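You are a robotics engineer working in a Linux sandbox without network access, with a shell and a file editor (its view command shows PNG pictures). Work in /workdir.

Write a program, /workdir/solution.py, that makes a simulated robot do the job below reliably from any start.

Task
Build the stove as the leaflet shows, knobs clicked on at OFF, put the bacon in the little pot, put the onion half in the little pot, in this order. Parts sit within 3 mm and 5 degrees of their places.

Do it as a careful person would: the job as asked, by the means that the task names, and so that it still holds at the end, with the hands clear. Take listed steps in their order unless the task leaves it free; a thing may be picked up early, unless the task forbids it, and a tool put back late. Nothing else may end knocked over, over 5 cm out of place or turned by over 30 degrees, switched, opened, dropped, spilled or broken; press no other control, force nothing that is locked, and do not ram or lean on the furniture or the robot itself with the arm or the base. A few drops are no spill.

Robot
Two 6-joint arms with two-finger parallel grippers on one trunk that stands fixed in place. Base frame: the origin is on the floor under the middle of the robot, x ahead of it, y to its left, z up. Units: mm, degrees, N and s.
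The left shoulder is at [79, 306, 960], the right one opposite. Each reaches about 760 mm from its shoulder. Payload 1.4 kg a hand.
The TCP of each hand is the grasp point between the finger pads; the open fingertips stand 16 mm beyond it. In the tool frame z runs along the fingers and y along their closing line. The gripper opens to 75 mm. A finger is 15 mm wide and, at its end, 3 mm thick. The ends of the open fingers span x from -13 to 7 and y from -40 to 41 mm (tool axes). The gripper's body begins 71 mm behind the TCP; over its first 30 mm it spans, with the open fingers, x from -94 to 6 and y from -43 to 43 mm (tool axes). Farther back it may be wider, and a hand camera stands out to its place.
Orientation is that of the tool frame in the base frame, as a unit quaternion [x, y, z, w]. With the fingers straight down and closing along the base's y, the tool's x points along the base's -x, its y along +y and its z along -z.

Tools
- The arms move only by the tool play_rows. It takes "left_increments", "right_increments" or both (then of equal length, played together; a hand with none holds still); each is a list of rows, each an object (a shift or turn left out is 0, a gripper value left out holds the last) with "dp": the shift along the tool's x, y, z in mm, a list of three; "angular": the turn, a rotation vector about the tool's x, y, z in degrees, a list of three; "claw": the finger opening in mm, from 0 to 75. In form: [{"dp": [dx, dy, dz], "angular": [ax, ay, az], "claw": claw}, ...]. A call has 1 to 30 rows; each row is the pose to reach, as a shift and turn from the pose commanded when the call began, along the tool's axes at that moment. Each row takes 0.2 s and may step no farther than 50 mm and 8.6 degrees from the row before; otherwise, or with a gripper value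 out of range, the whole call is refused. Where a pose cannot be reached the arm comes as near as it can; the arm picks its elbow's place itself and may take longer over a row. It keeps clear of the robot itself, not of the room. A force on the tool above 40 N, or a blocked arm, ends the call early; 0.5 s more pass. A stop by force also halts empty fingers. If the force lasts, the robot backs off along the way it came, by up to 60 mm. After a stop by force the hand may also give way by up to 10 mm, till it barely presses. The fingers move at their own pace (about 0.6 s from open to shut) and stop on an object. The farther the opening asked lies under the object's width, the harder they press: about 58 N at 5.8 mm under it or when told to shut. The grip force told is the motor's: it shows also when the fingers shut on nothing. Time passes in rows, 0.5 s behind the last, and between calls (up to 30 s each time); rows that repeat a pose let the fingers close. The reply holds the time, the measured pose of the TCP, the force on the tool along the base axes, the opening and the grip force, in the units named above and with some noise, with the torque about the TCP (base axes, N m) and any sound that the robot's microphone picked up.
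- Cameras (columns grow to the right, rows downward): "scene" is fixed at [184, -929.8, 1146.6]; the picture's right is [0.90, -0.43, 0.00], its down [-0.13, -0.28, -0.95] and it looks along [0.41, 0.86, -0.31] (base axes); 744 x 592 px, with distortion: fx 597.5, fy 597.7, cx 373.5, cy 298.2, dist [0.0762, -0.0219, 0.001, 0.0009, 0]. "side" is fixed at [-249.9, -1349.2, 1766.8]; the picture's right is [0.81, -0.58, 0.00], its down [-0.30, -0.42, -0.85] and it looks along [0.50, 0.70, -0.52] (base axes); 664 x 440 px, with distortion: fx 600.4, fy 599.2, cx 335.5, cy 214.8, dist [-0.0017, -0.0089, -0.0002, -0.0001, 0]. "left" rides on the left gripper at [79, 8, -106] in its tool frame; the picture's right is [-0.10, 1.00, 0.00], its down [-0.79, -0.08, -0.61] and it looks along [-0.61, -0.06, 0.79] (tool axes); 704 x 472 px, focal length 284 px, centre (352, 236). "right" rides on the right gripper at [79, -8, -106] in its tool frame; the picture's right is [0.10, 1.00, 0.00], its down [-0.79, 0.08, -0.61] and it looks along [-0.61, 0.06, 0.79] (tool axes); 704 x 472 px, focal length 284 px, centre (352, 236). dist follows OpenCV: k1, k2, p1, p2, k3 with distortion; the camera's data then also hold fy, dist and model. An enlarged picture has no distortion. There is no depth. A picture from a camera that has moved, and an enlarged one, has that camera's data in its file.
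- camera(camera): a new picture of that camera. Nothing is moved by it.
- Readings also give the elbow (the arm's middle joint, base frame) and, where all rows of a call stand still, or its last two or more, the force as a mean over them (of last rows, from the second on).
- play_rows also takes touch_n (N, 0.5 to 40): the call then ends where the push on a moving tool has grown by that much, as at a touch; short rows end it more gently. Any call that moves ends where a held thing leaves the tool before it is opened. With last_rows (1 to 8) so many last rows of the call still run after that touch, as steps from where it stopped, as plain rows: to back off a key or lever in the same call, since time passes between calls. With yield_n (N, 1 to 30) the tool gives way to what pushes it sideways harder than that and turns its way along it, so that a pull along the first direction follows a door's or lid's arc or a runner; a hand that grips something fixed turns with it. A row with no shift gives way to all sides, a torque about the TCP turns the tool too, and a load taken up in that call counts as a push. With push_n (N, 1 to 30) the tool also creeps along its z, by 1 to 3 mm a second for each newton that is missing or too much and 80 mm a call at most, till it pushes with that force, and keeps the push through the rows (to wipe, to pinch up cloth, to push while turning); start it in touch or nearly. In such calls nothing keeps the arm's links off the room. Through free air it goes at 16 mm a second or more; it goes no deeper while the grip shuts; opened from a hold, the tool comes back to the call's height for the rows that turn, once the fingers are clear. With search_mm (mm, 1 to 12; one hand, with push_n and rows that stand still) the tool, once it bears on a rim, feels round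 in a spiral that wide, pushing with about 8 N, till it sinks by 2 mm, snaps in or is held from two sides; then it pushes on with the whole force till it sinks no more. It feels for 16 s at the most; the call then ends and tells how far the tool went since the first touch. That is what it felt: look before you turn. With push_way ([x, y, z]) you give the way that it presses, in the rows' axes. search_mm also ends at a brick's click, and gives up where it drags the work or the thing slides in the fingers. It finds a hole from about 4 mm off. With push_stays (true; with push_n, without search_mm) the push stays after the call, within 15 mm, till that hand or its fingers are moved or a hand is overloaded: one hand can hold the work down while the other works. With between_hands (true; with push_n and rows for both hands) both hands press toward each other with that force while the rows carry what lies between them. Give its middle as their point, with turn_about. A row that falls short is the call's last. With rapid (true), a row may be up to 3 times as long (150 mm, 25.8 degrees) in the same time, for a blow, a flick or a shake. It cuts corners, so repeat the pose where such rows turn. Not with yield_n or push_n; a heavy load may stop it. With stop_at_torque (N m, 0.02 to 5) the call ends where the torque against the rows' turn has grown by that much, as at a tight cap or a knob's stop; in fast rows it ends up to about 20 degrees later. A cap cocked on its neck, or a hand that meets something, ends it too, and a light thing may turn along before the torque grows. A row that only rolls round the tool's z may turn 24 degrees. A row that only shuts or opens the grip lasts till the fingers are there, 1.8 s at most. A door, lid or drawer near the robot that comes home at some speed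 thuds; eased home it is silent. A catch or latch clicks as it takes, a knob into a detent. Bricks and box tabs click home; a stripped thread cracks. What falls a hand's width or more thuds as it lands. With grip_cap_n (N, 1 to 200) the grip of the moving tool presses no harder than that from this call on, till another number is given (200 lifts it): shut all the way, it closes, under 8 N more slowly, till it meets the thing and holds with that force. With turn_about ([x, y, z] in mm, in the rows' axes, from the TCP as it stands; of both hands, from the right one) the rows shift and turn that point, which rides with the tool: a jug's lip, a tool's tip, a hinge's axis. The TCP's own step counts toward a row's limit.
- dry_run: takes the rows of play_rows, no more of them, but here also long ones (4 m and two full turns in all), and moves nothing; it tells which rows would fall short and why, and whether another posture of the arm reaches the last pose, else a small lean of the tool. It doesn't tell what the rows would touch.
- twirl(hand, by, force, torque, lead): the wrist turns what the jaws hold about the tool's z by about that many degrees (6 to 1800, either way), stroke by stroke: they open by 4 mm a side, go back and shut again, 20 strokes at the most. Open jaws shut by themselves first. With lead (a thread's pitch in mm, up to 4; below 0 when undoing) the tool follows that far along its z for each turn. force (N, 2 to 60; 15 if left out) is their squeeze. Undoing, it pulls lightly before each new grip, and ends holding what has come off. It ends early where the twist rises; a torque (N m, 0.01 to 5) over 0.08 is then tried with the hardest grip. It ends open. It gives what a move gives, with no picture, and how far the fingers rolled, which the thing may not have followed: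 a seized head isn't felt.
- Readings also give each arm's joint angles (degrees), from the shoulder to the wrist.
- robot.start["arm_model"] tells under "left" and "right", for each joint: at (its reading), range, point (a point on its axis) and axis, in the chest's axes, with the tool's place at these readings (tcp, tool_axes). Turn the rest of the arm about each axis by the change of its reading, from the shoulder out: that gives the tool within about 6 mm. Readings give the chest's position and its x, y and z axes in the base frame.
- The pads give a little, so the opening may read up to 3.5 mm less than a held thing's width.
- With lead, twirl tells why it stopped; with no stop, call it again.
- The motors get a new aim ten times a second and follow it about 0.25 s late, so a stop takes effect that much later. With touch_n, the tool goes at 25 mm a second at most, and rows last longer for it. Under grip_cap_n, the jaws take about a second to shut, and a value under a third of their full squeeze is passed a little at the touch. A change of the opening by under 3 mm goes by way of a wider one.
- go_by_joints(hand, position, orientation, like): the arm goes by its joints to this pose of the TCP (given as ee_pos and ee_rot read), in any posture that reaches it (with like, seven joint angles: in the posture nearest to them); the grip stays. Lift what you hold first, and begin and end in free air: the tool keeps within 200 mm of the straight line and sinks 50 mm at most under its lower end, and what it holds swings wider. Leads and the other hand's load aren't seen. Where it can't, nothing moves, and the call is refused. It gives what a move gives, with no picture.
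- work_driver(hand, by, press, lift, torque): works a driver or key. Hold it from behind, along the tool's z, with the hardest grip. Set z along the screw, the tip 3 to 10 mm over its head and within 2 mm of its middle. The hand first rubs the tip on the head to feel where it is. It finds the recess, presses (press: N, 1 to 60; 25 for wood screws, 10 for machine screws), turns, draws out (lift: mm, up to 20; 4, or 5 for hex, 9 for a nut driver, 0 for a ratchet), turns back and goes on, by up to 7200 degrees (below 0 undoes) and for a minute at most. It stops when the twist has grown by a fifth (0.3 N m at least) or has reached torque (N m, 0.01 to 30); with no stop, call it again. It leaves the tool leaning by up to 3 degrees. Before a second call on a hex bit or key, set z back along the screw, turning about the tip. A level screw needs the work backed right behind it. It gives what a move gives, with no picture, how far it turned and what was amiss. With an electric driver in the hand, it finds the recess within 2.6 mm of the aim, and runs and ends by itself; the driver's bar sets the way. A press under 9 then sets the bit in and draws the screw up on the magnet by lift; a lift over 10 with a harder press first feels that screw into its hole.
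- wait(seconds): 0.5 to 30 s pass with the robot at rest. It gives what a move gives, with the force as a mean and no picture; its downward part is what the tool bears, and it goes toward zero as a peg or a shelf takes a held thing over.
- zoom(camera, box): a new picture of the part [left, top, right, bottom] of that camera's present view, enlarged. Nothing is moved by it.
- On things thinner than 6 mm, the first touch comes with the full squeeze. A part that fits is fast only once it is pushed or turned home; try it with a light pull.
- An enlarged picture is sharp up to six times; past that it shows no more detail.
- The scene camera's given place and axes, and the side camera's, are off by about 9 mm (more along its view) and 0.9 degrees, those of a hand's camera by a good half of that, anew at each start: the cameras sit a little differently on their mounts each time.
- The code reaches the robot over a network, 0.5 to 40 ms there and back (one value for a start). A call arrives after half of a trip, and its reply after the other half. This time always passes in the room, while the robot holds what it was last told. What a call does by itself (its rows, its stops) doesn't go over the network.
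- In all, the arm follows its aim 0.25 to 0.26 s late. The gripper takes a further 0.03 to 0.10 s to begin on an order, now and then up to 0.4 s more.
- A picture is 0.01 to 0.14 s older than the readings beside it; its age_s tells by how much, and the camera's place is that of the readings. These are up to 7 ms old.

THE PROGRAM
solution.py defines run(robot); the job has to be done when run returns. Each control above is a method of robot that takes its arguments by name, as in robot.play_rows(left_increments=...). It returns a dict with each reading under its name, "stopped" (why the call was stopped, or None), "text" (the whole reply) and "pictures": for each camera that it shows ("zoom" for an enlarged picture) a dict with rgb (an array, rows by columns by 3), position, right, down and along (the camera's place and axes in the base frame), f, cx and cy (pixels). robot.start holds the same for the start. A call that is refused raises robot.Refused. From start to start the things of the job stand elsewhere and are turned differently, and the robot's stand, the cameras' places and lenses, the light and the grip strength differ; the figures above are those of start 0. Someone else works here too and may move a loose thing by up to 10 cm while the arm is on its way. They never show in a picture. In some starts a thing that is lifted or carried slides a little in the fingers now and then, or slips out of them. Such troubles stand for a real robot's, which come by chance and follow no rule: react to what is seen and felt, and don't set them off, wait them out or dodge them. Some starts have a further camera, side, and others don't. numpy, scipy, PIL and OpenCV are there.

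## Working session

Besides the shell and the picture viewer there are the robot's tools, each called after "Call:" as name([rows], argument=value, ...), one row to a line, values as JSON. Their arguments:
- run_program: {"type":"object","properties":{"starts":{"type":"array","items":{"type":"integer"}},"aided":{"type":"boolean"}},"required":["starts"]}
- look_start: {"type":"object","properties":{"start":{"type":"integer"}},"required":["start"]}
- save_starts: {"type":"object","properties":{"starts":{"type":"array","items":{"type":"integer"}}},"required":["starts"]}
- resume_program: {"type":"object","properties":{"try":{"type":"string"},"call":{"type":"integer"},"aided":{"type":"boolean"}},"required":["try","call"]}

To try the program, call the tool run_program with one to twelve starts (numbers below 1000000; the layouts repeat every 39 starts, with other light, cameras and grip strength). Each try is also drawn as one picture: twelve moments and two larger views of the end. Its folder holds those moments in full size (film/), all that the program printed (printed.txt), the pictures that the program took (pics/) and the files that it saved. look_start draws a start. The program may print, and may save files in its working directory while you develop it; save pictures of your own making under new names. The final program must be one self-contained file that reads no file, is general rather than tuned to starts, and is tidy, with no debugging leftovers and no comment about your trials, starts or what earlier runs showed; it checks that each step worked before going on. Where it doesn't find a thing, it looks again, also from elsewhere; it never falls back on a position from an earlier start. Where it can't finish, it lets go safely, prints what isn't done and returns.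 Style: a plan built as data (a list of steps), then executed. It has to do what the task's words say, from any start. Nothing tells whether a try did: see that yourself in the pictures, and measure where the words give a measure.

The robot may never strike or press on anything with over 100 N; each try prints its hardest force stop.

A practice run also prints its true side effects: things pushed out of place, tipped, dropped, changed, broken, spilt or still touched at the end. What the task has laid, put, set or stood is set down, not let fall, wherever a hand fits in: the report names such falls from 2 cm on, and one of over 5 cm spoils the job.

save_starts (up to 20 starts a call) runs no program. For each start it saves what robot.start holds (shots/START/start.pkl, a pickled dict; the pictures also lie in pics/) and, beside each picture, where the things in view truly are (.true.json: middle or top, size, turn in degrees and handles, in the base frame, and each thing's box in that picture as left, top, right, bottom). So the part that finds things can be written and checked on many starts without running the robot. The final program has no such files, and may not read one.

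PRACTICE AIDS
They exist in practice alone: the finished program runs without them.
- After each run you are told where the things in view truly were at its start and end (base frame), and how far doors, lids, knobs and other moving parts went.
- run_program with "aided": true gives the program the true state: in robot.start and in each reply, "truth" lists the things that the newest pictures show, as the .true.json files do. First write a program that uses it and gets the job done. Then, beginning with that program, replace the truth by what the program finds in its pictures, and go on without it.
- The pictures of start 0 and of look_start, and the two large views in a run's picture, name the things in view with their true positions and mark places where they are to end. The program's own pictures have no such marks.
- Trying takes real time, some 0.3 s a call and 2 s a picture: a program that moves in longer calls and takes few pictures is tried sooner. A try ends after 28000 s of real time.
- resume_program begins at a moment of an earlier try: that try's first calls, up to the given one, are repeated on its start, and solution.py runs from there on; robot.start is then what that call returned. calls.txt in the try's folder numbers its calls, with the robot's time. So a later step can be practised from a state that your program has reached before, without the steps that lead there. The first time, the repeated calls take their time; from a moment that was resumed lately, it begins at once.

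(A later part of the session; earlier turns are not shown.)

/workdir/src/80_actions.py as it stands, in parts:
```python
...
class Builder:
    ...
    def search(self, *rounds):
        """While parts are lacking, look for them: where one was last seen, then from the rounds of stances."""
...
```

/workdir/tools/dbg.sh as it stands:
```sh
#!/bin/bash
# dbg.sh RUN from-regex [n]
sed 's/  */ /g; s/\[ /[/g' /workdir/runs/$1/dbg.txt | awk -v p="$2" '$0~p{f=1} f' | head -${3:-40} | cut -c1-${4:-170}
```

View /workdir/view/f.png

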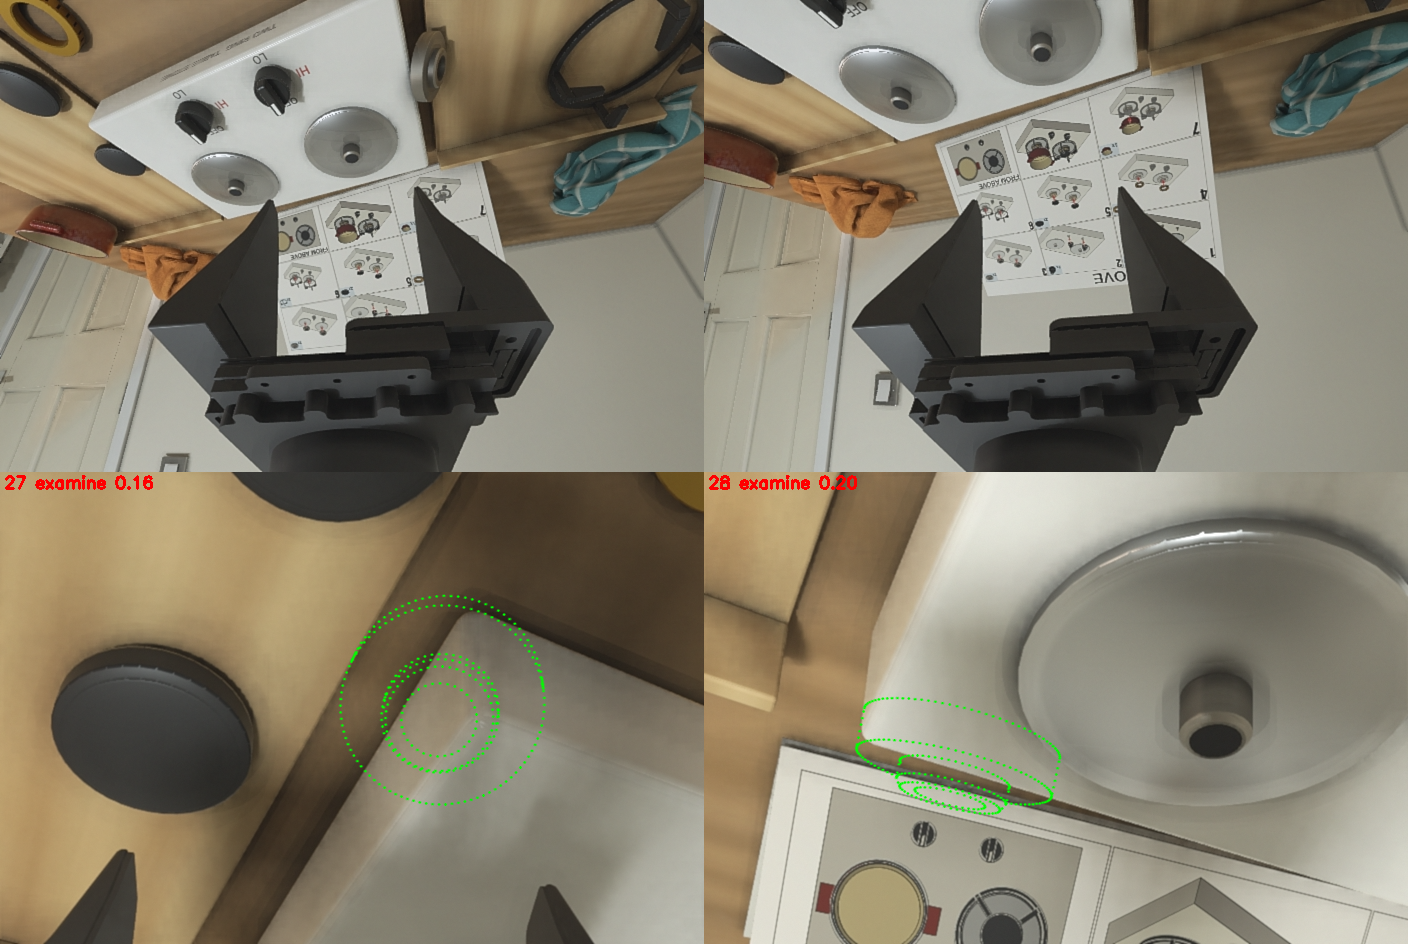

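```bash
cd /workdir && cat > tools/slides.py <<'EOF'
import re,glob,sys,numpy as np,collections
n=collections.Counter(); 
for f in sorted(sum([glob.glob(f'/workdir/runs/{p}/dbg.txt') for p in sys.argv[1:]],[])):
    first=False; leg=''
    for l in open(f):
        if l.startswith(' leg'): leg=re.search(r'tilt (\S+)',l).group(1)
        if 'gripped' in l: first=True; g=l.split()[1]
        if ' in hand #' in l:
            m=re.search(r'#(\d+) (\D+) (\S+) (\d+) \[(.*?)\]',l); d=np.array(m.group(5).split(),float)
            n[m.group(2)]+=first
            if first and (np.hypot(d[0],d[2])>2.5 or abs(d[4])>8): print(f.split('/')[3],m.group(1),m.group(2),'tilt',leg,'w',g,'score',m.group(3),d)
            first=False
print(n)
EOF
python tools/slides.py '027*' '028*' '029*' '030*'
```

```text
027_start2 75 pan support tilt 16.00 w 6.80 score 0.71 [ 2.51 -0.26  0.11  0.    0.11  0.25]
027_start3 49 pan support tilt 28.00 w 6.70 score 0.76 [ 3.02  0.34  0.87  0.04  2.17 -0.33]
027_start3 53 little pot tilt 44.00 w 5.10 score 0.65 [ 1.9  -2.65  1.64  2.    0.27 -2.07]
027_start3 59 onion half tilt 22.00 w 40.50 score 0.72 [-2.44  0.1  -1.    0.24 -0.49 -0.19]
027_start4 20 knob tilt 28.00 w 30.70 score 0.69 [-3.52 -0.1   3.94  0.26 -1.24  0.23]
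027_start4 48 pan support tilt 33.00 w 6.70 score 0.71 [ 3.1  -0.13  0.57 -0.28  2.25  0.21]
027_start4 51 little pot tilt 22.00 w 4.60 score 0.57 [ 1.46 -2.92  4.23  3.32 -0.27 -0.28]
027_start4 57 little pot tilt 33.00 w 4.00 score 0.61 [ 2.25 -3.66  1.99  2.09  0.14 -3.36]
027_start7 46 little pot tilt 41.00 w 5.00 score 0.64 [ 0.69  3.1   2.97 -2.83 -0.19  0.97]
027_start8 51 pan support tilt 16.00 w 7.00 score 0.71 [-1.94 -0.02  3.31  0.2  -2.92 -0.24]
027_start8 59 little pot tilt 0.00 w 4.80 score 0.59 [-0.88  3.15  3.33 -3.19  0.95 -0.98]
027_start8 63 bacon tilt 37.00 w 28.40 score 0.60 [-2.06  0.64 -2.68 -1.79  0.51 -1.76]
027_start9 54 little pot tilt 22.00 w 4.40 score 0.65 [ 2.11 -2.81  2.09  2.4   0.76 -0.63]
027_start9 58 little pot tilt 22.00 w 4.60 score 0.63 [ 1.35 -2.44  2.75  2.66  0.56  0.8 ]
027_start9 61 bacon tilt 41.00 w 36.40 score 0.67 [ 3.52 -0.19  1.99 -0.57 17.51 -0.44]
028_start0 25 alloy base tilt 44.00 w 55.90 score 0.70 [-2.79 -0.06  3.14  0.06  0.02  0.03]
028_start0 56 little pot tilt 44.00 w 5.20 score 0.51 [ 1.4   2.48  3.97 -2.21 -0.21  1.57]
028_start0 58 little pot tilt 53.00 w 4.90 score 0.52 [-0.34  3.14  5.33 -4.49 -0.67  0.21]
028_start10 48 little pot tilt 37.00 w 4.70 score 0.69 [ 1.66  3.58  3.19 -3.23 -0.49  2.03]
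028_start10 51 bacon tilt 28.00 w 28.60 score 0.60 [ 2.   -0.89  2.06  0.53  0.49 -0.18]
028_start11 51 little pot tilt 47.00 w 4.30 score 0.63 [ 3.49 -5.13  5.47  1.1  -0.46 -6.46]
028_start12 61 little pot tilt 22.00 w 4.40 score 0.68 [ 1.75 -3.09  2.15  2.46  0.23 -1.7 ]
028_start13 56 little pot tilt 37.00 w 5.00 score 0.61 [-0.25  2.49  3.   -2.84 -0.64  0.8 ]
028_start13 60 bacon tilt 44.00 w 28.20 score 0.77 [ 4.43 -0.97 -0.67 -0.88 11.61 -0.48]
028_start2 62 pan support tilt 8.00 w 6.80 score 0.72 [-5.32 -0.16  8.25 -0.22 -8.14 -0.09]
028_start2 79 little pot tilt 16.00 w 3.80 score 0.59 [ 2.93 -3.56  4.83  4.09  0.02 -0.35]
028_start2 82 bacon tilt 44.00 w 28.60 score 0.73 [-12.93  -0.45  14.08   0.02  10.14  -0.86]
028_start2 98 onion half tilt 44.00 w 42.10 score 0.56 [-2.74 -0.51  1.79  1.   -9.03 -0.69]
029_start0 55 little pot tilt 44.00 w 4.90 score 0.57 [ 0.48  3.14  4.68 -3.01 -0.32  0.78]
029_start0 57 little pot tilt 53.00 w 5.10 score 0.53 [ 0.36  3.23  3.45 -2.79 -1.06  1.69]
029_start11 49 little pot tilt 44.00 w 4.30 score 0.61 [ 0.14  3.52  4.99 -3.84 -0.77  1.13]
029_start11 54 little pot tilt 0.00 w 5.40 score 0.63 [-2.35 -2.6   2.93  2.27 -0.29  2.13]
029_start11 59 bacon tilt 41.00 w 36.30 score 0.74 [-2.11  0.41 -1.63  0.29  0.7   0.02]
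029_start14 29 brass ring tilt 22.00 w 50.80 score 0.69 [-6.9  -0.13 -3.91  0.08 -1.15 -0.04]
029_start14 50 little pot tilt 37.00 w 5.00 score 0.70 [-0.12  3.73  3.48 -3.31 -0.55  1.02]
029_start15 48 little pot tilt 41.00 w 4.90 score 0.62 [ 0.06 -3.19  3.73  3.51  0.06 -0.19]
029_start17 37 black cover tilt 22.00 w 54.30 score 0.77 [ 1.37  0.05  3.84 -0.34  1.38  0.25]
029_start17 40 pan support tilt 8.00 w 6.60 score 0.71 [-1.93  0.34 -2.11  0.06 -0.46 -0.28]
029_start17 46 little pot tilt 33.00 w 3.70 score 0.63 [ 2.51 -3.22  2.49  3.2   0.56 -1.22]
029_start2 53 pan support tilt 16.00 w 6.70 score 0.72 [ 2.61 -0.3   0.2  -0.04  0.01 -0.02]
029_start2 56 little pot tilt 37.00 w 4.80 score 0.57 [ 3.46  2.86  4.4  -2.81  0.37  1.47]
029_start2 59 bacon tilt 44.00 w 28.50 score 0.75 [ 7.9  -0.16  5.39  0.75 16.09 -0.  ]
030_start18 47 little pot tilt 47.00 w 4.30 score 0.68 [ 2.78  3.78  4.28 -2.93 -1.39  2.53]
030_start18 51 little pot tilt 8.00 w 3.80 score 0.62 [ 0.51 -2.29  3.54  2.78  0.25 -1.02]
030_start18 54 bacon tilt 33.00 w 36.10 score 0.74 [-4.83 -0.43  1.44  0.1  -0.25 -1.08]
030_start19 49 little pot tilt 33.00 w 3.70 score 0.61 [ 1.76 -2.87  2.24  2.3   0.15 -1.86]
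030_start19 53 little pot tilt 0.00 w 5.30 score 0.67 [ 0.81 -3.04  3.67  3.08  1.03  2.15]
030_start19 60 bacon tilt 0.00 w 28.50 score 0.78 [-1.24 -0.4   3.11  1.4  -0.3   1.07]
030_start41 20 knob tilt 36.00 w 31.10 score 0.79 [ 3.1   0.24 -4.17  0.44 -7.74 -2.96]
030_start41 48 pan support tilt 16.00 w 7.20 score 0.73 [ 2.68  0.19 -0.09  0.07 -0.16  0.3 ]
030_start41 51 little pot tilt 37.00 w 4.50 score 0.58 [ 2.02  2.8   4.88 -3.57  0.19 -0.5 ]
030_start42 54 little pot tilt 44.00 w 5.00 score 0.60 [ 2.24 -2.41  2.32  1.88  0.01 -2.13]
030_start44 51 little pot tilt 47.00 w 5.00 score 0.58 [-0.22  2.85  3.65 -3.23 -1.09  0.79]
030_start44 56 little pot tilt 16.00 w 5.20 score 0.67 [-0.23 -2.22  3.06  2.8   0.09  0.44]
030_start44 59 bacon tilt 28.00 w 25.90 score 0.64 [-5.03 -1.52  6.53  2.21 -3.62  0.53]
030_start46 52 little pot tilt 41.00 w 5.10 score 0.62 [ 0.99  2.39  3.25 -2.84 -0.09  0.97]
030_start46 56 bacon tilt 44.00 w 36.30 score 0.78 [ 1.65  0.18  2.03  0.58 11.44  0.09]
030_start48 48 pan support tilt 16.00 w 6.70 score 0.69 [-2.16 -0.11  2.31  0.03 -3.13 -0.33]
030_start51 56 bacon tilt 27.00 w 37.20 score 0.85 [-4.32 -0.38  6.08  1.09 -1.64  0.02]
030_start55 48 little pot tilt 28.00 w 3.40 score 0.70 [ 5.01  4.99  9.16 -4.22  0.1   1.71]
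030_start55 56 onion half tilt 41.00 w 40.10 score 0.56 [-1.93  0.57  3.25 -0.55  1.18 -0.32]
Counter({'knob': 66, 'black cover': 61, 'alloy base': 57, 'brass ring': 56, 'pan support': 54, 'little pot': 41, 'onion half': 32, 'bacon': 31})
```

```bash
cd /workdir && cat > tools/slides2.py <<'EOF'
import re,glob,sys,numpy as np,collections
R=collections.defaultdict(list)
for f in sorted(sum([glob.glob(f'/workdir/runs/{p}/dbg.txt') for p in sys.argv[1:]],[])):
    first=False; leg=''
    for l in open(f):
        if l.startswith(' leg'): leg=float(re.search(r'tilt (\S+)',l).group(1)); hand='L' if 'left' in l else 'R'
        if 'gripped' in l: first=True; g=float(l.split()[1]); miss=np.array(re.search(r'\[(.*?)\]',l).group(1).split(),float)
        if ' in hand #' in l:
            m=re.search(r'#(\d+) (\D+) (\S+) (\d+) \[(.*?)\]',l); d=np.array(m.group(5).split(),float)
            if first: R[m.group(2)].append((leg,g,miss[2],-d[0]*np.sin(np.radians(leg))+d[2]*np.cos(np.radians(leg)),d[0]*np.cos(np.radians(leg))+d[2]*np.sin(np.radians(leg)),d[4],f.split('/')[3]))
            first=False
for k in ('alloy base','brass ring','black cover'):
    print(k)
    for r in sorted(R[k]):
        if r[0]>30 or abs(r[3])>1.5: print('   tilt %2.0f w %.1f missz %5.1f down %5.1f fwd %5.1f pitch %5.1f %s'%r)
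    a=np.array([r[:6] for r in R[k] if r[0]<=30]); print('   low tilts: n',len(a),'mean',a.mean(0).round(2),'sd',a.std(0).round(2))
EOF
python tools/slides2.py '024*' '025*' '026*' '027*' '028*' '029*' '030*'
```

```text
alloy base
   tilt 16 w 55.8 missz   0.4 down   1.5 fwd   1.9 pitch   0.6 027_start3
   tilt 28 w 56.2 missz  -0.5 down   1.5 fwd   2.6 pitch   0.6 025_start1
   tilt 37 w 56.6 missz   1.2 down  -0.0 fwd   0.1 pitch   0.0 025_start6
   tilt 41 w 56.2 missz  -0.3 down   0.4 fwd   0.2 pitch   0.1 028_start0
   tilt 44 w 55.9 missz   0.1 down   1.2 fwd   0.7 pitch  -0.1 024_start0
   tilt 44 w 55.9 missz   0.8 down   4.2 fwd   0.2 pitch   0.0 028_start0
   tilt 44 w 56.0 missz  -0.2 down   0.9 fwd   0.3 pitch   0.0 025_start0
   tilt 44 w 56.7 missz  -0.0 down   0.2 fwd   0.5 pitch   0.3 029_start0
   tilt 47 w 55.9 missz  -0.3 down   0.5 fwd   0.5 pitch   0.0 024_start0
   tilt 47 w 56.1 missz  -0.4 down   1.7 fwd   0.0 pitch  -0.2 025_start0
   tilt 47 w 56.7 missz   0.0 down  -0.1 fwd   0.3 pitch   0.4 030_start39
   tilt 50 w 56.2 missz   0.2 down  -2.1 fwd  -0.7 pitch   0.8 024_start0
   tilt 50 w 56.2 missz   1.6 down   0.1 fwd  -0.8 pitch   0.3 029_start0
   tilt 53 w 56.2 missz   0.0 down   1.4 fwd   0.7 pitch  -0.1 025_start0
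   tilt 53 w 56.8 missz   0.5 down   0.2 fwd   0.1 pitch   0.2 028_start0
   low tilts: n 66 mean [ 1.300e+01  5.645e+01 -8.000e-02 -3.000e-02  1.600e-01  1.000e-02] sd [9.83 0.3  0.58 0.56 0.66 0.41]
brass ring
   tilt  8 w 50.1 missz   0.5 down   2.1 fwd   0.8 pitch  -0.3 028_start12
   tilt 28 w 50.8 missz  -0.5 down   2.1 fwd  -0.9 pitch  -0.1 024_start4
   tilt 33 w 50.5 missz  -0.9 down   1.5 fwd  -0.5 pitch  -0.3 024_start1
   tilt 33 w 50.7 missz   1.1 down   0.7 fwd  -0.3 pitch  -0.0 027_start4
   tilt 33 w 51.0 missz   0.5 down   1.7 fwd   0.1 pitch  -0.1 024_start4
   tilt 37 w 50.1 missz   0.9 down  -0.6 fwd  -0.2 pitch  -0.2 025_start6
   tilt 44 w 50.0 missz   1.4 down  -0.1 fwd   0.2 pitch  -0.1 028_start0
   tilt 44 w 50.7 missz  -0.1 down   0.0 fwd   0.3 pitch  -0.2 029_start0
   tilt 44 w 50.9 missz   0.8 down   0.1 fwd   0.4 pitch  -0.2 025_start0
   tilt 47 w 50.0 missz  -1.1 down   0.1 fwd  -0.1 pitch   0.1 024_start0
   tilt 50 w 50.4 missz   0.1 down  -0.3 fwd   2.3 pitch   4.8 024_start0
   tilt 50 w 50.6 missz   0.5 down  -0.6 fwd   0.3 pitch   0.5 029_start17
   tilt 53 w 49.9 missz   1.0 down   0.1 fwd   0.5 pitch   0.0 029_start0
   tilt 53 w 50.2 missz  -0.2 down   0.3 fwd   0.9 pitch  -0.5 028_start0
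   tilt 53 w 50.9 missz   1.1 down   3.5 fwd   1.6 pitch  -0.8 025_start0
   low tilts: n 64 mean [15.41 50.57 -0.25  0.24 -0.3  -0.36] sd [8.89 0.31 0.96 0.54 1.22 0.4 ]
black cover
   tilt 22 w 54.3 missz  -0.2 down   3.0 fwd   2.7 pitch   1.4 029_start17
   tilt 28 w 54.9 missz   1.6 down   2.6 fwd  -1.7 pitch  -1.8 024_start4
   tilt 33 w 54.1 missz   0.4 down   1.8 fwd  -0.2 pitch  -1.2 024_start4
   tilt 33 w 54.4 missz  -0.8 down   0.0 fwd   0.5 pitch  -1.1 030_start18
   tilt 33 w 54.8 missz  -1.2 down   0.3 fwd  -1.4 pitch  -1.0 030_start42
   tilt 33 w 55.0 missz   1.1 down   0.4 fwd   0.3 pitch  -0.3 027_start4
   tilt 36 w 54.3 missz  -0.3 down   0.3 fwd  -0.5 pitch  -0.8 027_start2
   tilt 36 w 54.4 missz  -1.1 down   0.2 fwd  -0.6 pitch  -0.7 029_start2
   tilt 36 w 54.5 missz  -0.1 down  -0.3 fwd   1.0 pitch   1.4 028_start2
   tilt 36 w 54.7 missz   1.1 down   0.3 fwd  -0.0 pitch  -0.2 030_start41
   tilt 37 w 54.4 missz  -0.5 down   0.6 fwd  -0.6 pitch  -1.6 024_start3
   tilt 37 w 54.7 missz  -0.7 down  -0.1 fwd  -0.1 pitch  -1.1 027_start3
   tilt 37 w 54.7 missz  -0.1 down   0.6 fwd  -0.6 pitch  -1.6 027_start7
   tilt 37 w 54.7 missz   0.8 down   0.1 fwd  -0.3 pitch  -1.0 030_start46
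   tilt 37 w 54.8 missz   1.2 down   0.4 fwd  -0.3 pitch  -1.5 028_start13
   tilt 41 w 54.4 missz   0.3 down   0.0 fwd   0.4 pitch  -1.6 025_start6
   tilt 41 w 54.4 missz   1.9 down   1.1 fwd  -1.3 pitch  -2.1 025_start5
   tilt 41 w 54.5 missz  -0.4 down  -1.5 fwd  -0.4 pitch  -0.5 025_start0
   tilt 41 w 54.5 missz   0.3 down   0.4 fwd   1.4 pitch  -0.6 030_start44
   tilt 41 w 54.6 missz  -1.1 down   0.9 fwd  -0.1 pitch  -1.8 024_start5
   tilt 41 w 54.8 missz  -0.7 down   0.4 fwd  -0.3 pitch  -0.8 025_start1
   tilt 41 w 54.9 missz  -1.2 down   0.5 fwd   0.1 pitch  -1.6 024_start1
   tilt 44 w 54.5 missz  -0.7 down   0.7 fwd  -0.2 pitch  -1.4 024_start1
   tilt 44 w 54.8 missz  -0.9 down   0.3 fwd  -0.5 pitch  -1.0 025_start0
   tilt 44 w 54.9 missz  -1.1 down   0.3 fwd  -0.6 pitch  -1.0 029_start0
   tilt 44 w 54.9 missz  -0.4 down   0.5 fwd  -0.7 pitch  -1.2 028_start0
   tilt 47 w 54.6 missz  -0.4 down   1.3 fwd  -0.3 pitch  -1.6 025_start1
   tilt 47 w 54.7 missz  -0.3 down   0.1 fwd  -0.3 pitch  -0.9 028_start0
   tilt 47 w 54.7 missz   1.4 down  -2.1 fwd  -1.1 pitch  -0.5 024_start0
   tilt 47 w 54.8 missz   0.6 down   0.1 fwd  -0.5 pitch  -1.0 029_start0
   tilt 47 w 54.8 missz   0.8 down   0.3 fwd   0.2 pitch  -1.8 025_start6
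   tilt 50 w 54.6 missz   0.5 down  -0.6 fwd  -0.7 pitch  -0.7 024_start0
   tilt 53 w 54.3 missz   1.4 down  -0.3 fwd  -1.2 pitch  -0.8 025_start0
   tilt 53 w 54.7 missz   1.6 down   0.1 fwd  -0.2 pitch  -0.5 029_start0
   tilt 53 w 54.9 missz   0.9 down   0.2 fwd  -0.2 pitch  -0.7 028_start0
   low tilts: n 50 mean [ 1.644e+01  5.463e+01 -3.100e-01  1.600e-01 -2.000e-02  5.500e-01] sd [8.67 0.26 0.73 0.65 0.97 0.9 ]
```

Call:
run_program(starts=[20,21,22,23,24,25,26,27,28])

```text
start 20: the program ran to its end; ended at 618 s after 304 calls; force stops 0; side effects: none; picture: runs/031_start20/film.png
truly, at the start (base frame, mm): table stove middle [443.0, 175.0, 775.0], turned 3.0 degrees; alloy ring base middle [314.0, 366.0, 749.0], turned 66.0 degrees; brass flame ring middle [514.0, 442.0, 755.0], turned 146.0 degrees; black flame cover middle [420.0, 2.0, 756.0], turned -90.0 degrees; pan support middle [327.0, 593.0, 774.0], turned -119.0 degrees; alloy ring base middle [427.0, 354.0, 749.0], turned 34.0 degrees; brass flame ring middle [362.0, -83.0, 755.0], turned 12.0 degrees; black flame cover middle [556.0, -59.0, 756.0], turned 5.0 degrees; pan support middle [520.0, 598.0, 774.0], turned -45.0 degrees; little pot middle [510.0, -247.0, 774.0], turned -50.0 degrees; stove knob middle [293.0, -58.0, 762.0], turned -153.0 degrees; stove knob middle [430.0, -74.0, 762.0], turned -130.0 degrees; bacon middle [258.0, -165.0, 755.0], turned 99.0 degrees; little pot top [510.0, -244.0, 750.0], turned 130.0 degrees; onion half middle [331.0, -279.0, 754.0], turned 173.0 degrees; little pot board middle [450.0, -90.0, 759.0], turned -90.0 degrees
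truly, at the end (base frame, mm): table stove middle [443.0, 175.0, 775.0], turned 3.0 degrees; alloy ring base middle [359.0, 200.0, 806.0], turned 49.0 degrees; brass flame ring middle [359.0, 200.0, 815.0], turned 109.0 degrees; black flame cover middle [359.0, 200.0, 823.0], turned -70.0 degrees; pan support middle [360.0, 200.0, 817.0], turned -178.0 degrees; alloy ring base middle [523.0, 207.0, 806.0], turned 16.0 degrees; brass flame ring middle [524.0, 207.0, 815.0], turned 45.0 degrees; black flame cover middle [524.0, 207.0, 823.0], turned 38.0 degrees; pan support middle [523.0, 208.0, 817.0], turned -87.0 degrees; little pot middle [524.0, 206.0, 870.0], turned 3.0 degrees; stove knob middle [402.0, 97.0, 809.0], turned 2.0 degrees; stove knob middle [492.0, 102.0, 809.0], turned 5.0 degrees; bacon middle [550.0, 200.0, 861.0], turned 172.0 degrees; little pot top [524.0, 206.0, 846.0], turned -177.0 degrees; onion half middle [504.0, 210.0, 860.0], turned -108.0 degrees; stove grate board middle [450.0, 540.0, 759.0], turned -90.0 degrees

start 21: the program ran to its end; ended at 737 s after 361 calls; force stops 0; side effects: none; picture: runs/031_start21/film.png
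truly, at the start (base frame, mm): table stove middle [535.0, 125.0, 775.0], turned -90.0 degrees; alloy ring base middle [364.0, 56.0, 749.0], turned 53.0 degrees; brass flame ring middle [600.0, 370.0, 755.0], turned -88.0 degrees; black flame cover middle [571.0, -97.0, 756.0], turned -54.0 degrees; pan support middle [409.0, 542.0, 774.0], turned -46.0 degrees; alloy ring base middle [324.0, 188.0, 749.0], turned 179.0 degrees; brass flame ring middle [346.0, -59.0, 752.0], turned -107.0 degrees; black flame cover middle [464.0, -256.0, 756.0], turned 180.0 degrees; pan support middle [580.0, 484.0, 774.0], turned -89.0 degrees; little pot middle [568.0, -238.0, 777.0], turned -90.0 degrees; stove knob middle [322.0, -205.0, 753.0], turned 121.0 degrees; stove knob middle [406.0, -154.0, 762.0], turned 130.0 degrees; bacon middle [378.0, -265.0, 762.0], turned -78.0 degrees; little pot top [568.0, -238.0, 753.0], turned 90.0 degrees; onion half middle [397.0, -338.0, 759.0], turned -98.0 degrees; stove grate board middle [500.0, 440.0, 759.0], turned -90.0 degrees
truly, at the end (base frame, mm): table stove middle [535.0, 125.0, 775.0], turned -90.0 degrees; alloy ring base middle [563.0, 43.0, 806.0], turned 65.0 degrees; brass flame ring middle [563.0, 43.0, 815.0], turned -115.0 degrees; black flame cover middle [561.0, 207.0, 823.0], turned -63.0 degrees; pan support middle [562.0, 207.0, 817.0], turned -90.0 degrees; alloy ring base middle [562.0, 207.0, 806.0], turned -160.0 degrees; brass flame ring middle [562.0, 207.0, 815.0], turned -58.0 degrees; black flame cover middle [562.0, 43.0, 823.0], turned -159.0 degrees; pan support middle [563.0, 44.0, 817.0], turned -180.0 degrees; little pot middle [563.0, 43.0, 870.0], turned -92.0 degrees; stove knob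 middle [459.0, 80.0, 809.0], turned -93.0 degrees; stove knob middle [459.0, 170.0, 809.0], turned -91.0 degrees; bacon middle [591.0, 38.0, 859.0], turned -24.0 degrees; little pot top [563.0, 43.0, 846.0], turned 88.0 degrees; onion half middle [546.0, 49.0, 860.0], turned 34.0 degrees; stove grate board middle [500.0, 440.0, 759.0], turned -90.0 degrees
the fingers did not close on the brass ring
the brass ring is not where it was
the onion half does not go down on its place

start 22: the program ran to its end; ended at 497 s after 255 calls; force stops 0; side effects: none; picture: runs/031_start22/film.png
truly, at the start (base frame, mm): table stove middle [485.0, 275.0, 775.0], turned -90.0 degrees; alloy ring base middle [325.0, 378.0, 749.0], turned 113.0 degrees; brass flame ring middle [475.0, 512.0, 755.0], turned 31.0 degrees; black flame cover middle [420.0, 52.0, 756.0], turned -90.0 degrees; pan support middle [349.0, 673.0, 774.0], turned -47.0 degrees; alloy ring base middle [378.0, 523.0, 758.0], turned 42.0 degrees; brass flame ring middle [318.0, -227.0, 746.0], turned -50.0 degrees; black flame cover middle [512.0, 52.0, 756.0], turned -90.0 degrees; pan support middle [507.0, 669.0, 774.0], turned -47.0 degrees; little pot middle [536.0, -107.0, 777.0], turned 179.0 degrees; stove knob middle [270.0, -62.0, 753.0], turned -135.0 degrees; stove knob middle [369.0, -9.0, 762.0], turned 5.0 degrees; bacon middle [328.0, -115.0, 762.0], turned -78.0 degrees; little pot top [536.0, -107.0, 753.0], turned -1.0 degrees; onion half middle [412.0, -97.0, 763.0], turned 46.0 degrees; stove grate board middle [435.0, 613.0, 759.0], turned -92.0 degrees
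truly, at the end (base frame, mm): table stove middle [485.0, 275.0, 775.0], turned -90.0 degrees; alloy ring base middle [512.0, 193.0, 806.0], turned 72.0 degrees; brass flame ring middle [512.0, 193.0, 815.0], turned -10.0 degrees; black flame cover middle [512.0, 356.0, 823.0], turned -51.0 degrees; pan support middle [512.0, 357.0, 817.0], turned -90.0 degrees; alloy ring base middle [512.0, 357.0, 806.0], turned 11.0 degrees; brass flame ring middle [512.0, 357.0, 815.0], turned 20.0 degrees; black flame cover middle [512.0, 193.0, 823.0], turned -71.0 degrees; pan support middle [512.0, 193.0, 817.0], turned -90.0 degrees; little pot middle [510.0, 192.0, 870.0], turned -88.0 degrees; stove knob middle [409.0, 320.0, 809.0], turned -89.0 degrees; stove knob middle [409.0, 230.0, 809.0], turned -93.0 degrees; bacon middle [538.0, 187.0, 859.0], turned -17.0 degrees; little pot top [510.0, 192.0, 846.0], turned 92.0 degrees; onion half middle [491.0, 197.0, 860.0], turned 77.0 degrees; stove grate board middle [435.0, 613.0, 759.0], turned -92.0 degrees

start 23: the program ran to its end; ended at 708 s after 345 calls; force stops 0; side effects: none; picture: runs/031_start23/film.png
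truly, at the start (base frame, mm): table stove middle [435.0, 125.0, 775.0], turned -90.0 degrees; alloy ring base middle [282.0, 56.0, 749.0], turned -8.0 degrees; brass flame ring middle [395.0, 342.0, 755.0], turned -13.0 degrees; black flame cover middle [265.0, 187.0, 747.0], turned 134.0 degrees; pan support middle [292.0, 555.0, 773.0], turned 105.0 degrees; alloy ring base middle [233.0, 316.0, 756.0], turned 30.0 degrees; brass flame ring middle [350.0, -122.0, 755.0], turned 87.0 degrees; black flame cover middle [513.0, -106.0, 756.0], turned 147.0 degrees; pan support middle [471.0, 499.0, 774.0], turned -45.0 degrees; little pot middle [475.0, -290.0, 777.0], turned -70.0 degrees; stove knob middle [275.0, -178.0, 762.0], turned -90.0 degrees; stove knob middle [343.0, -178.0, 762.0], turned -90.0 degrees; bacon middle [225.0, -240.0, 759.0], turned 34.0 degrees; little pot top [475.0, -290.0, 753.0], turned 110.0 degrees; onion half middle [326.0, -311.0, 763.0], turned 95.0 degrees; stove grate board middle [402.0, 441.0, 759.0], turned -90.0 degrees
truly, at the end (base frame, mm): table stove middle [435.0, 125.0, 775.0], turned -90.0 degrees; alloy ring base middle [462.0, 207.0, 806.0], turned 102.0 degrees; brass flame ring middle [463.0, 43.0, 815.0], turned -53.0 degrees; black flame cover middle [462.0, 208.0, 823.0], turned -156.0 degrees; pan support middle [462.0, 208.0, 817.0], turned 0.0 degrees; alloy ring base middle [463.0, 43.0, 806.0], turned 59.0 degrees; brass flame ring middle [462.0, 207.0, 815.0], turned 127.0 degrees; black flame cover middle [463.0, 42.0, 823.0], turned 176.0 degrees; pan support middle [462.0, 43.0, 817.0], turned -90.0 degrees; little pot middle [463.0, 44.0, 870.0], turned -91.0 degrees; stove knob middle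 [359.0, 170.0, 809.0], turned -87.0 degrees; stove knob middle [359.0, 80.0, 809.0], turned -91.0 degrees; bacon middle [491.0, 35.0, 859.0], turned 70.0 degrees; little pot top [463.0, 44.0, 846.0], turned 89.0 degrees; onion half middle [441.0, 37.0, 860.0], turned 115.0 degrees; stove grate board middle [402.0, 441.0, 759.0], turned -90.0 degrees
the little pot does not sit right
the little pot does not sit right

start 24: the program ran to its end; ended at 550 s after 274 calls; force stops 0; side effects: none; picture: runs/031_start24/film.png
truly, at the start (base frame, mm): table stove middle [485.0, 125.0, 775.0], turned -90.0 degrees; alloy ring base middle [304.0, 325.0, 758.0], turned -104.0 degrees; brass flame ring middle [530.0, 355.0, 755.0], turned -90.0 degrees; black flame cover middle [299.0, 33.0, 747.0], turned -40.0 degrees; pan support middle [324.0, 575.0, 771.0], turned -152.0 degrees; alloy ring base middle [294.0, 207.0, 749.0], turned -41.0 degrees; brass flame ring middle [311.0, -95.0, 755.0], turned 132.0 degrees; black flame cover middle [316.0, -278.0, 756.0], turned -157.0 degrees; pan support middle [520.0, 498.0, 774.0], turned -45.0 degrees; little pot middle [551.0, -267.0, 777.0], turned 72.0 degrees; stove knob middle [339.0, -177.0, 762.0], turned -18.0 degrees; stove knob middle [413.0, -206.0, 762.0], turned 47.0 degrees; bacon middle [387.0, -357.0, 758.0], turned 26.0 degrees; little pot top [551.0, -267.0, 753.0], turned -108.0 degrees; onion half middle [412.0, -281.0, 763.0], turned -90.0 degrees; stove grate board middle [450.0, 440.0, 759.0], turned -90.0 degrees
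truly, at the end (base frame, mm): table stove middle [485.0, 125.0, 775.0], turned -90.0 degrees; alloy ring base middle [513.0, 43.0, 806.0], turned 175.0 degrees; brass flame ring middle [513.0, 44.0, 815.0], turned -120.0 degrees; black flame cover middle [512.0, 206.0, 823.0], turned -1.0 degrees; pan support middle [512.0, 207.0, 817.0], turned 90.0 degrees; alloy ring base middle [513.0, 207.0, 806.0], turned -12.0 degrees; brass flame ring middle [512.0, 206.0, 815.0], turned 172.0 degrees; black flame cover middle [512.0, 44.0, 823.0], turned -118.0 degrees; pan support middle [514.0, 44.0, 817.0], turned -90.0 degrees; little pot middle [512.0, 43.0, 870.0], turned 89.0 degrees; stove knob middle [409.0, 170.0, 809.0], turned -93.0 degrees; stove knob middle [409.0, 80.0, 809.0], turned -92.0 degrees; bacon middle [530.0, 59.0, 859.0], turned 131.0 degrees; little pot top [512.0, 43.0, 846.0], turned -91.0 degrees; onion half middle [499.0, 27.0, 860.0], turned -40.0 degrees; stove grate board middle [450.0, 440.0, 759.0], turned -90.0 degrees
the little pot does not sit right

start 25: the program ran to its end; ended at 938 s after 435 calls; force stops 0; side effects: none; picture: runs/031_start25/film.png
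truly, at the start (base frame, mm): table stove middle [483.0, 199.0, 775.0], turned 3.0 degrees; alloy ring base middle [349.0, 365.0, 757.0], turned 78.0 degrees; brass flame ring middle [609.0, 396.0, 755.0], turned -61.0 degrees; black flame cover middle [581.0, -42.0, 756.0], turned 37.0 degrees; pan support middle [363.0, 606.0, 771.0], turned 28.0 degrees; alloy ring base middle [500.0, 372.0, 758.0], turned 178.0 degrees; brass flame ring middle [376.0, -10.0, 755.0], turned -62.0 degrees; black flame cover middle [409.0, -203.0, 756.0], turned 131.0 degrees; pan support middle [564.0, 606.0, 774.0], turned -142.0 degrees; little pot middle [565.0, -181.0, 777.0], turned -93.0 degrees; stove knob middle [329.0, -133.0, 759.0], turned 145.0 degrees; stove knob middle [402.0, -108.0, 762.0], turned -140.0 degrees; bacon middle [317.0, -197.0, 758.0], turned 105.0 degrees; little pot top [565.0, -181.0, 753.0], turned 87.0 degrees; onion half middle [439.0, -303.0, 754.0], turned -124.0 degrees; stove grate board middle [504.0, 492.0, 759.0], turned -88.0 degrees
truly, at the end (base frame, mm): table stove middle [483.0, 199.0, 775.0], turned 3.0 degrees; alloy ring base middle [399.0, 223.0, 806.0], turned 19.0 degrees; brass flame ring middle [563.0, 230.0, 815.0], turned -81.0 degrees; black flame cover middle [563.0, 229.0, 823.0], turned 56.0 degrees; pan support middle [399.0, 224.0, 817.0], turned -87.0 degrees; alloy ring base middle [564.0, 231.0, 806.0], turned 157.0 degrees; brass flame ring middle [399.0, 223.0, 815.0], turned -44.0 degrees; black flame cover middle [399.0, 224.0, 823.0], turned 170.0 degrees; pan support middle [563.0, 231.0, 817.0], turned -178.0 degrees; little pot middle [564.0, 232.0, 870.0], turned 3.0 degrees; stove knob middle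 [441.0, 121.0, 809.0], turned 3.0 degrees; stove knob middle [531.0, 125.0, 809.0], turned 4.0 degrees; bacon middle [594.0, 225.0, 865.0], turned -140.0 degrees; little pot top [564.0, 232.0, 846.0], turned -177.0 degrees; onion half middle [542.0, 237.0, 860.0], turned -44.0 degrees; stove grate board middle [504.0, 492.0, 759.0], turned -88.0 degrees
the bacon is not where it was
the bacon cannot be carried to its place from where it seems to be
the bacon is not where it was
the little pot does not sit right
the fingers did not get round the little pot
the fingers did not get round the little pot
the fingers did not get round the little pot
the fingers did not get round the little pot
the fingers did not get round the little pot
the fingers did not get round the little pot

start 26: the program ran to its end; ended at 536 s after 279 calls; force stops 0; side effects: none; picture: runs/031_start26/film.png
truly, at the start (base frame, mm): table stove middle [535.0, 225.0, 775.0], turned -90.0 degrees; alloy ring base middle [357.0, 207.0, 749.0], turned -156.0 degrees; brass flame ring middle [417.0, 466.0, 755.0], turned -100.0 degrees; black flame cover middle [423.0, 14.0, 756.0], turned 166.0 degrees; pan support middle [404.0, 611.0, 774.0], turned -48.0 degrees; alloy ring base middle [354.0, 336.0, 749.0], turned -22.0 degrees; brass flame ring middle [327.0, -267.0, 746.0], turned 170.0 degrees; black flame cover middle [562.0, 2.0, 756.0], turned -90.0 degrees; pan support middle [562.0, 602.0, 774.0], turned -48.0 degrees; little pot middle [568.0, -138.0, 777.0], turned -90.0 degrees; stove knob middle [406.0, -68.0, 762.0], turned -75.0 degrees; stove knob middle [470.0, -64.0, 762.0], turned -137.0 degrees; bacon middle [391.0, -262.0, 753.0],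 turned -81.0 degrees; little pot top [568.0, -138.0, 753.0], turned 90.0 degrees; onion half middle [440.0, -155.0, 763.0], turned -63.0 degrees; stove grate board middle [489.0, 548.0, 759.0], turned -93.0 degrees
truly, at the end (base frame, mm): table stove middle [535.0, 225.0, 775.0], turned -90.0 degrees; alloy ring base middle [562.0, 307.0, 806.0], turned -126.0 degrees; brass flame ring middle [563.0, 307.0, 815.0], turned -130.0 degrees; black flame cover middle [563.0, 307.0, 823.0], turned -144.0 degrees; pan support middle [562.0, 308.0, 817.0], turned -90.0 degrees; alloy ring base middle [563.0, 143.0, 806.0], turned -52.0 degrees; brass flame ring middle [563.0, 142.0, 815.0], turned -139.0 degrees; black flame cover middle [563.0, 142.0, 823.0], turned -69.0 degrees; pan support middle [562.0, 144.0, 817.0], turned -90.0 degrees; little pot middle [564.0, 142.0, 870.0], turned -89.0 degrees; stove knob middle [459.0, 180.0, 809.0], turned -89.0 degrees; stove knob middle [459.0, 270.0, 809.0], turned -92.0 degrees; bacon middle [590.0, 135.0, 859.0], turned -21.0 degrees; little pot top [564.0, 142.0, 846.0], turned 91.0 degrees; onion half middle [546.0, 146.0, 860.0], turned -33.0 degrees; stove grate board middle [489.0, 548.0, 759.0], turned -93.0 degrees
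the little pot does not sit right

start 27: the program ran to its end; ended at 573 s after 281 calls; force stops 0; side effects: none; picture: runs/031_start27/film.png
truly, at the start (base frame, mm): table stove middle [554.0, 76.0, 775.0], turned -89.0 degrees; alloy ring base middle [494.0, 317.0, 758.0], turned -136.0 degrees; brass flame ring middle [370.0, 238.0, 746.0], turned 137.0 degrees; black flame cover middle [470.0, -148.0, 756.0], turned -90.0 degrees; pan support middle [363.0, 475.0, 774.0], turned -135.0 degrees; alloy ring base middle [360.0, 45.0, 749.0], turned -30.0 degrees; brass flame ring middle [341.0, 156.0, 746.0], turned 88.0 degrees; black flame cover middle [360.0, -50.0, 747.0], turned -123.0 degrees; pan support middle [565.0, 462.0, 774.0], turned -43.0 degrees; little pot middle [568.0, -288.0, 777.0], turned -90.0 degrees; stove knob middle [330.0, -248.0, 759.0], turned 4.0 degrees; stove knob middle [421.0, -218.0, 762.0], turned 130.0 degrees; bacon middle [341.0, -432.0, 753.0], turned 68.0 degrees; little pot top [568.0, -288.0, 753.0], turned 90.0 degrees; onion half middle [422.0, -337.0, 763.0], turned -121.0 degrees; little pot board middle [500.0, -240.0, 759.0], turned -90.0 degrees
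truly, at the end (base frame, mm): table stove middle [554.0, 76.0, 775.0], turned -89.0 degrees; alloy ring base middle [583.0, -5.0, 806.0], turned -177.0 degrees; brass flame ring middle [583.0, -5.0, 815.0], turned 96.0 degrees; black flame cover middle [583.0, -6.0, 823.0], turned -81.0 degrees; pan support middle [583.0, -4.0, 817.0], turned -179.0 degrees; alloy ring base middle [580.0, 159.0, 806.0], turned 0.0 degrees; brass flame ring middle [580.0, 158.0, 815.0], turned 87.0 degrees; black flame cover middle [579.0, 157.0, 823.0], turned -94.0 degrees; pan support middle [580.0, 159.0, 817.0], turned -89.0 degrees; little pot middle [583.0, -3.0, 870.0], turned -88.0 degrees; stove knob middle [479.0, 30.0, 809.0], turned -90.0 degrees; stove knob middle [477.0, 120.0, 809.0], turned -89.0 degrees; bacon middle [606.0, 3.0, 859.0], turned 110.0 degrees; little pot top [583.0, -3.0, 846.0], turned 92.0 degrees; onion half middle [567.0, -9.0, 860.0], turned -99.0 degrees; stove grate board middle [497.0, 401.0, 759.0], turned -88.0 degrees
truly, parts that move: green mailer front wall turns from 90 (shut) to 0 (open) degrees: 0 at the start, 0 to 0 on the way, 0 at the end

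start 28: the program ran to its end; ended at 543 s after 268 calls; force stops 0; side effects: none; picture: runs/031_start28/film.png
truly, at the start (base frame, mm): table stove middle [485.0, 125.0, 775.0], turned -90.0 degrees; alloy ring base middle [319.0, 315.0, 758.0], turned 9.0 degrees; brass flame ring middle [509.0, 341.0, 755.0], turned -177.0 degrees; black flame cover middle [426.0, -106.0, 756.0], turned -90.0 degrees; pan support middle [323.0, 552.0, 772.0], turned -166.0 degrees; alloy ring base middle [358.0, 399.0, 758.0], turned -164.0 degrees; brass flame ring middle [312.0, -105.0, 755.0], turned -1.0 degrees; black flame cover middle [303.0, 160.0, 747.0], turned 108.0 degrees; pan support middle [520.0, 498.0, 774.0], turned -45.0 degrees; little pot middle [524.0, -245.0, 777.0], turned -90.0 degrees; stove knob middle [279.0, -208.0, 753.0], turned 32.0 degrees; stove knob middle [375.0, -168.0, 762.0], turned 8.0 degrees; bacon middle [306.0, -296.0, 762.0], turned -157.0 degrees; little pot top [524.0, -245.0, 753.0], turned 90.0 degrees; onion half middle [408.0, -249.0, 763.0], turned -39.0 degrees; stove grate board middle [450.0, 440.0, 759.0], turned -90.0 degrees
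truly, at the end (base frame, mm): table stove middle [485.0, 125.0, 775.0], turned -90.0 degrees; alloy ring base middle [512.0, 207.0, 806.0], turned -11.0 degrees; brass flame ring middle [513.0, 44.0, 815.0], turned 162.0 degrees; black flame cover middle [512.0, 206.0, 823.0], turned -50.0 degrees; pan support middle [512.0, 207.0, 817.0], turned 90.0 degrees; alloy ring base middle [513.0, 44.0, 806.0], turned 146.0 degrees; brass flame ring middle [513.0, 206.0, 815.0], turned 39.0 degrees; black flame cover middle [512.0, 43.0, 823.0], turned 88.0 degrees; pan support middle [512.0, 43.0, 817.0], turned -90.0 degrees; little pot middle [513.0, 43.0, 870.0], turned -90.0 degrees; stove knob middle [409.0, 80.0, 809.0], turned -89.0 degrees; stove knob middle [409.0, 170.0, 809.0], turned -90.0 degrees; bacon middle [544.0, 36.0, 859.0], turned -112.0 degrees; little pot top [513.0, 43.0, 846.0], turned 90.0 degrees; onion half middle [504.0, 70.0, 860.0], turned 70.0 degrees; stove grate board middle [450.0, 440.0, 759.0], turned -90.0 degrees
```

```bash
cd /workdir; for s in 22 27; do echo == $s; tools/dbg.sh 031_start$s "STEP put the little pot" 70 150 | grep -v "line up\|kept/slid\|take miss\| leg " ; done
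```

```text
== 22
STEP put the little pot on the right support 405.80
 inspect #47 little pot 0.65 276 [-0.52 1.35 0.37 1.73 0.13 179.77] lean 0.73 z 749.56
 gripped 4.80 3.50 54.80 [0.96 0.93 -0.76 0.47 -0.7 0.47]
 in hand #48 little pot 0.61 224 [1.16 -2.38 2.14 1.47 -0.04 -1.46] lean 2.20 z 857.47
 stove 0.45 570.93 [0.09 -0.37 -0.03 -0.25 0.22 0.12]
 lowered [0.07 -0.94 0.13 -0.87 0.32 0.06] (-5.70 3.00 -4.20)
 stove 0.53 1133.66 [0.14 0.11 0.08 -0.24 0.18 -0.03]
 check #49 little pot 0.62 299 [0.58 0.37 0.23 0.44 0.7 0.94] lean 0.82 z 842.51
STEP put the bacon in the little pot 436.92
 inspect #50 bacon 0.71 218 [0.86 -3.28 1.82 0.86 0.73 2.03] lean 0.74 z 749.37
 gripped 28.40 30.00 10.50 [0.41 -0.35 1.54 -0.24 -0.39 0.26]
 in hand #51 bacon 0.67 100 [-0.12 -1.18 -0.41 0.73 1.27 -0.54] lean 1.77 z 917.27
 stove 0.46 41.55 [0.26 0.11 -1.74 0.01 0.21 -0.37]
 lowered [0.35 0.58 0.39 0.14 0. -0.09] (-0.60 -0.60 2.50)
 stove 0.49 465.23 [-0.31 -0.11 0.68 0.19 0.19 0.28]
 check #52 bacon 0.69 0 [5.44 1.64 -2.92 44.88 23.65 83.17] lean 46.07 z 843.43
STEP put the onion half in the little pot 476.74
 inspect #53 onion half 0.69 101 [1. -0.43 -1.32 0.09 0.11 0. ] lean 0.17 z 748.41
 gripped 42.90 44 10.30 [-1.99 1.42 -3.87 -0.01 -0.06 -0.21]
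 in hand #54 onion half 0.67 70 [-0.01 -0.02 0.14 0.32 0.75 -0.17] lean 0.74 z 922.15
 stove 0.53 750.42 [0.06 -0.65 0.13 -0.09 0.16 0.12]
 lowered [-0.86 0.99 -3.55 0.04 0.1 0.23] (0.00 0.80 2.00)
 stove 0.51 966.66 [0.21 0.31 0.33 -0.15 0.14 0.08]
 check #55 onion half 0.71 0 [-4.7 -0.23 -6.57 0.12 0.07 -30. ] lean 0.14 z 846.96
STEP see that the little pot still sits right 513.92
 stove 0.53 1127.76 [0.34 0.36 0.18 -0.2 0.12 -0.02]
 check #56 little pot 0.64 302 [1.11 -2.35 0. 0.5 0.31 2.41] lean 0.59 z 842.60
 stove 0.53 1448.86 [-0.43 0.22 0.86 -0.46 -0.24 -0.02]
 check #57 little pot 0.67 308 [0.83 -1.78 -0.9 0.46 0.36 2.51] lean 0.58 z 841.37
 stove 0.57 838.28 [0.21 -0.24 -0.26 -0.2 -0.27 -0.03]
 check #58 little pot 0.56 278 [0.18 -1.92 0.89 0.74 0.67 2.49] lean 1.00 z 843.05
== 27
STEP put the little pot on the right support 450.34
 inspect #48 little pot 0.65 225 [-2.55 -2.55 -0.81 -0.57 0.38 -1.92] lean 0.73 z 748.43
 gripped 4.60 3.50 50.00 [0.16 0.02 0. -0.21 -0. -0.39]
 in hand #49 little pot 0.70 202 [0.83 3.23 1.55 -2.31 -0.1 1.63] lean 3.56 z 852.95
 stove 0.59 888.87 [1.2 -5.44 -1.19 -0.19 0.19 -0.3 ]
 lowered [-1.06 1.66 0.03 0.61 0.33 0.59] (-6.30 -3.50 -6.70)
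 in hand #50 little pot 0.69 202 [-0.11 0.07 0.24 -0.11 -0.05 -0.02] lean 0.82 z 861.82
 stove 0.61 979.90 [-1.77 -1.5 -1.24 -0.23 0.2 -0.03]
 lowered [1.18 0.31 -0.03 -0.09 -0.1 0.06] (-7.70 -5.50 -6.50)
 in hand #51 little pot 0.67 198 [0.46 0.04 -0.37 0.23 0.21 0.33] lean 0.32 z 863.40
 stove 0.62 1009.34 [-0.68 -2.08 -1.22 -0.21 0.15 -0.09]
 lowered [-0.14 0.04 0.5 0.48 -0.37 0.12] (-2.80 -1.50 -4.90)
 stove 0.54 1236.74 [0.15 1.86 1.31 -0.25 -0.37 -0.12]
 check #52 little pot 0.64 266 [-2.38 0.66 -0.15 0.05 0.25 -179.17] lean 0.16 z 840.60
 stove 0.52 1490.05 [2.09 0.46 0.88 -0.24 -0.68 -0.29]
 check #53 little pot 0.66 239 [-1.78 0.28 0.4 -0.16 0.37 0.96] lean 0.41 z 841.42
 stove 0.61 871.87 [0.55 0.91 1.12 0.01 0.24 0.02]
 check #54 little pot 0.60 257 [-1.97 -0.22 0.2 0.45 -0.14 -179.66] lean 0.30 z 841.37
STEP put the bacon in the little pot 513.46
 inspect #55 bacon 0.61 199 [-3.78 0.55 3.63 -0.39 1.36 -1.77] lean 1.13 z 739.16
 gripped 36.50 38.00 8.50 [-1.75 -0.72 0.18 0.09 -0.12 -0.76]
 in hand #56 bacon 0.77 119 [-2.92 0.99 4.86 -1.75 -1.04 -1.21] lean 2.64 z 917.14
 stove 0.50 391.84 [1.02 0.7 -2.07 0.3 0.24 -0.22]
 lowered [1.18 0.89 -2.21 0.36 -0.51 -0.21] (1.40 0.10 2.20)
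 stove 0.56 840.07 [1.23 0.08 0.92 0.14 -0.23 0.04]
 check #57 bacon 0.59 0 [-1.93 0.36 -1.46 1.09 -0.17 0.19] lean 1.10 z 843.86
STEP put the onion half in the little pot 555.21
 inspect #58 onion half 0.75 106 [-1.09 -0.76 1.26 0.22 -0.24 0. ] lean 0.18 z 747.06
 gripped 39.40 44 12.30 [-1.85 0.16 -1.78 0.2 0.14 0.33]
 in hand #59 onion half 0.75 75 [0.54 0.31 0.15 -0.53 0.16 0.02] lean 17.55 z 921.97
 stove 0.58 1055.14 [1.56 -0.21 0.98 0.13 -0.27 -0.01]
 lowered [0.11 -0.42 -3.12 -0.09 -0.02 0.16] (6.90 4.70 -0.50)
 stove 0.55 1213.49 [0.5 -0.04 1.35 -0.18 -0.16 -0.09]
 check #60 onion half 0.67 0 [-2.87 -0.79 -23.8 3.34 17.9 -19.8 ] lean 0.21 z 845.47
STEP see that the little pot still sits right 602.90
 stove 0.54 1207.63 [0.77 0.57 1.06 -0.14 -0.29 -0.17]
 check #61 little pot 0.64 277 [-2.24 0.43 -0.14 0.06 0.01 0.81] lean 0.06 z 841.36
 stove 0.51 1482.41 [1.46 0.57 0.8 -0.16 -0.52 -0.19]
 check #62 little pot 0.63 241 [-1.74 0.17 0.42 -0.19 0.02 0.42] lean 0.19 z 842.09
```

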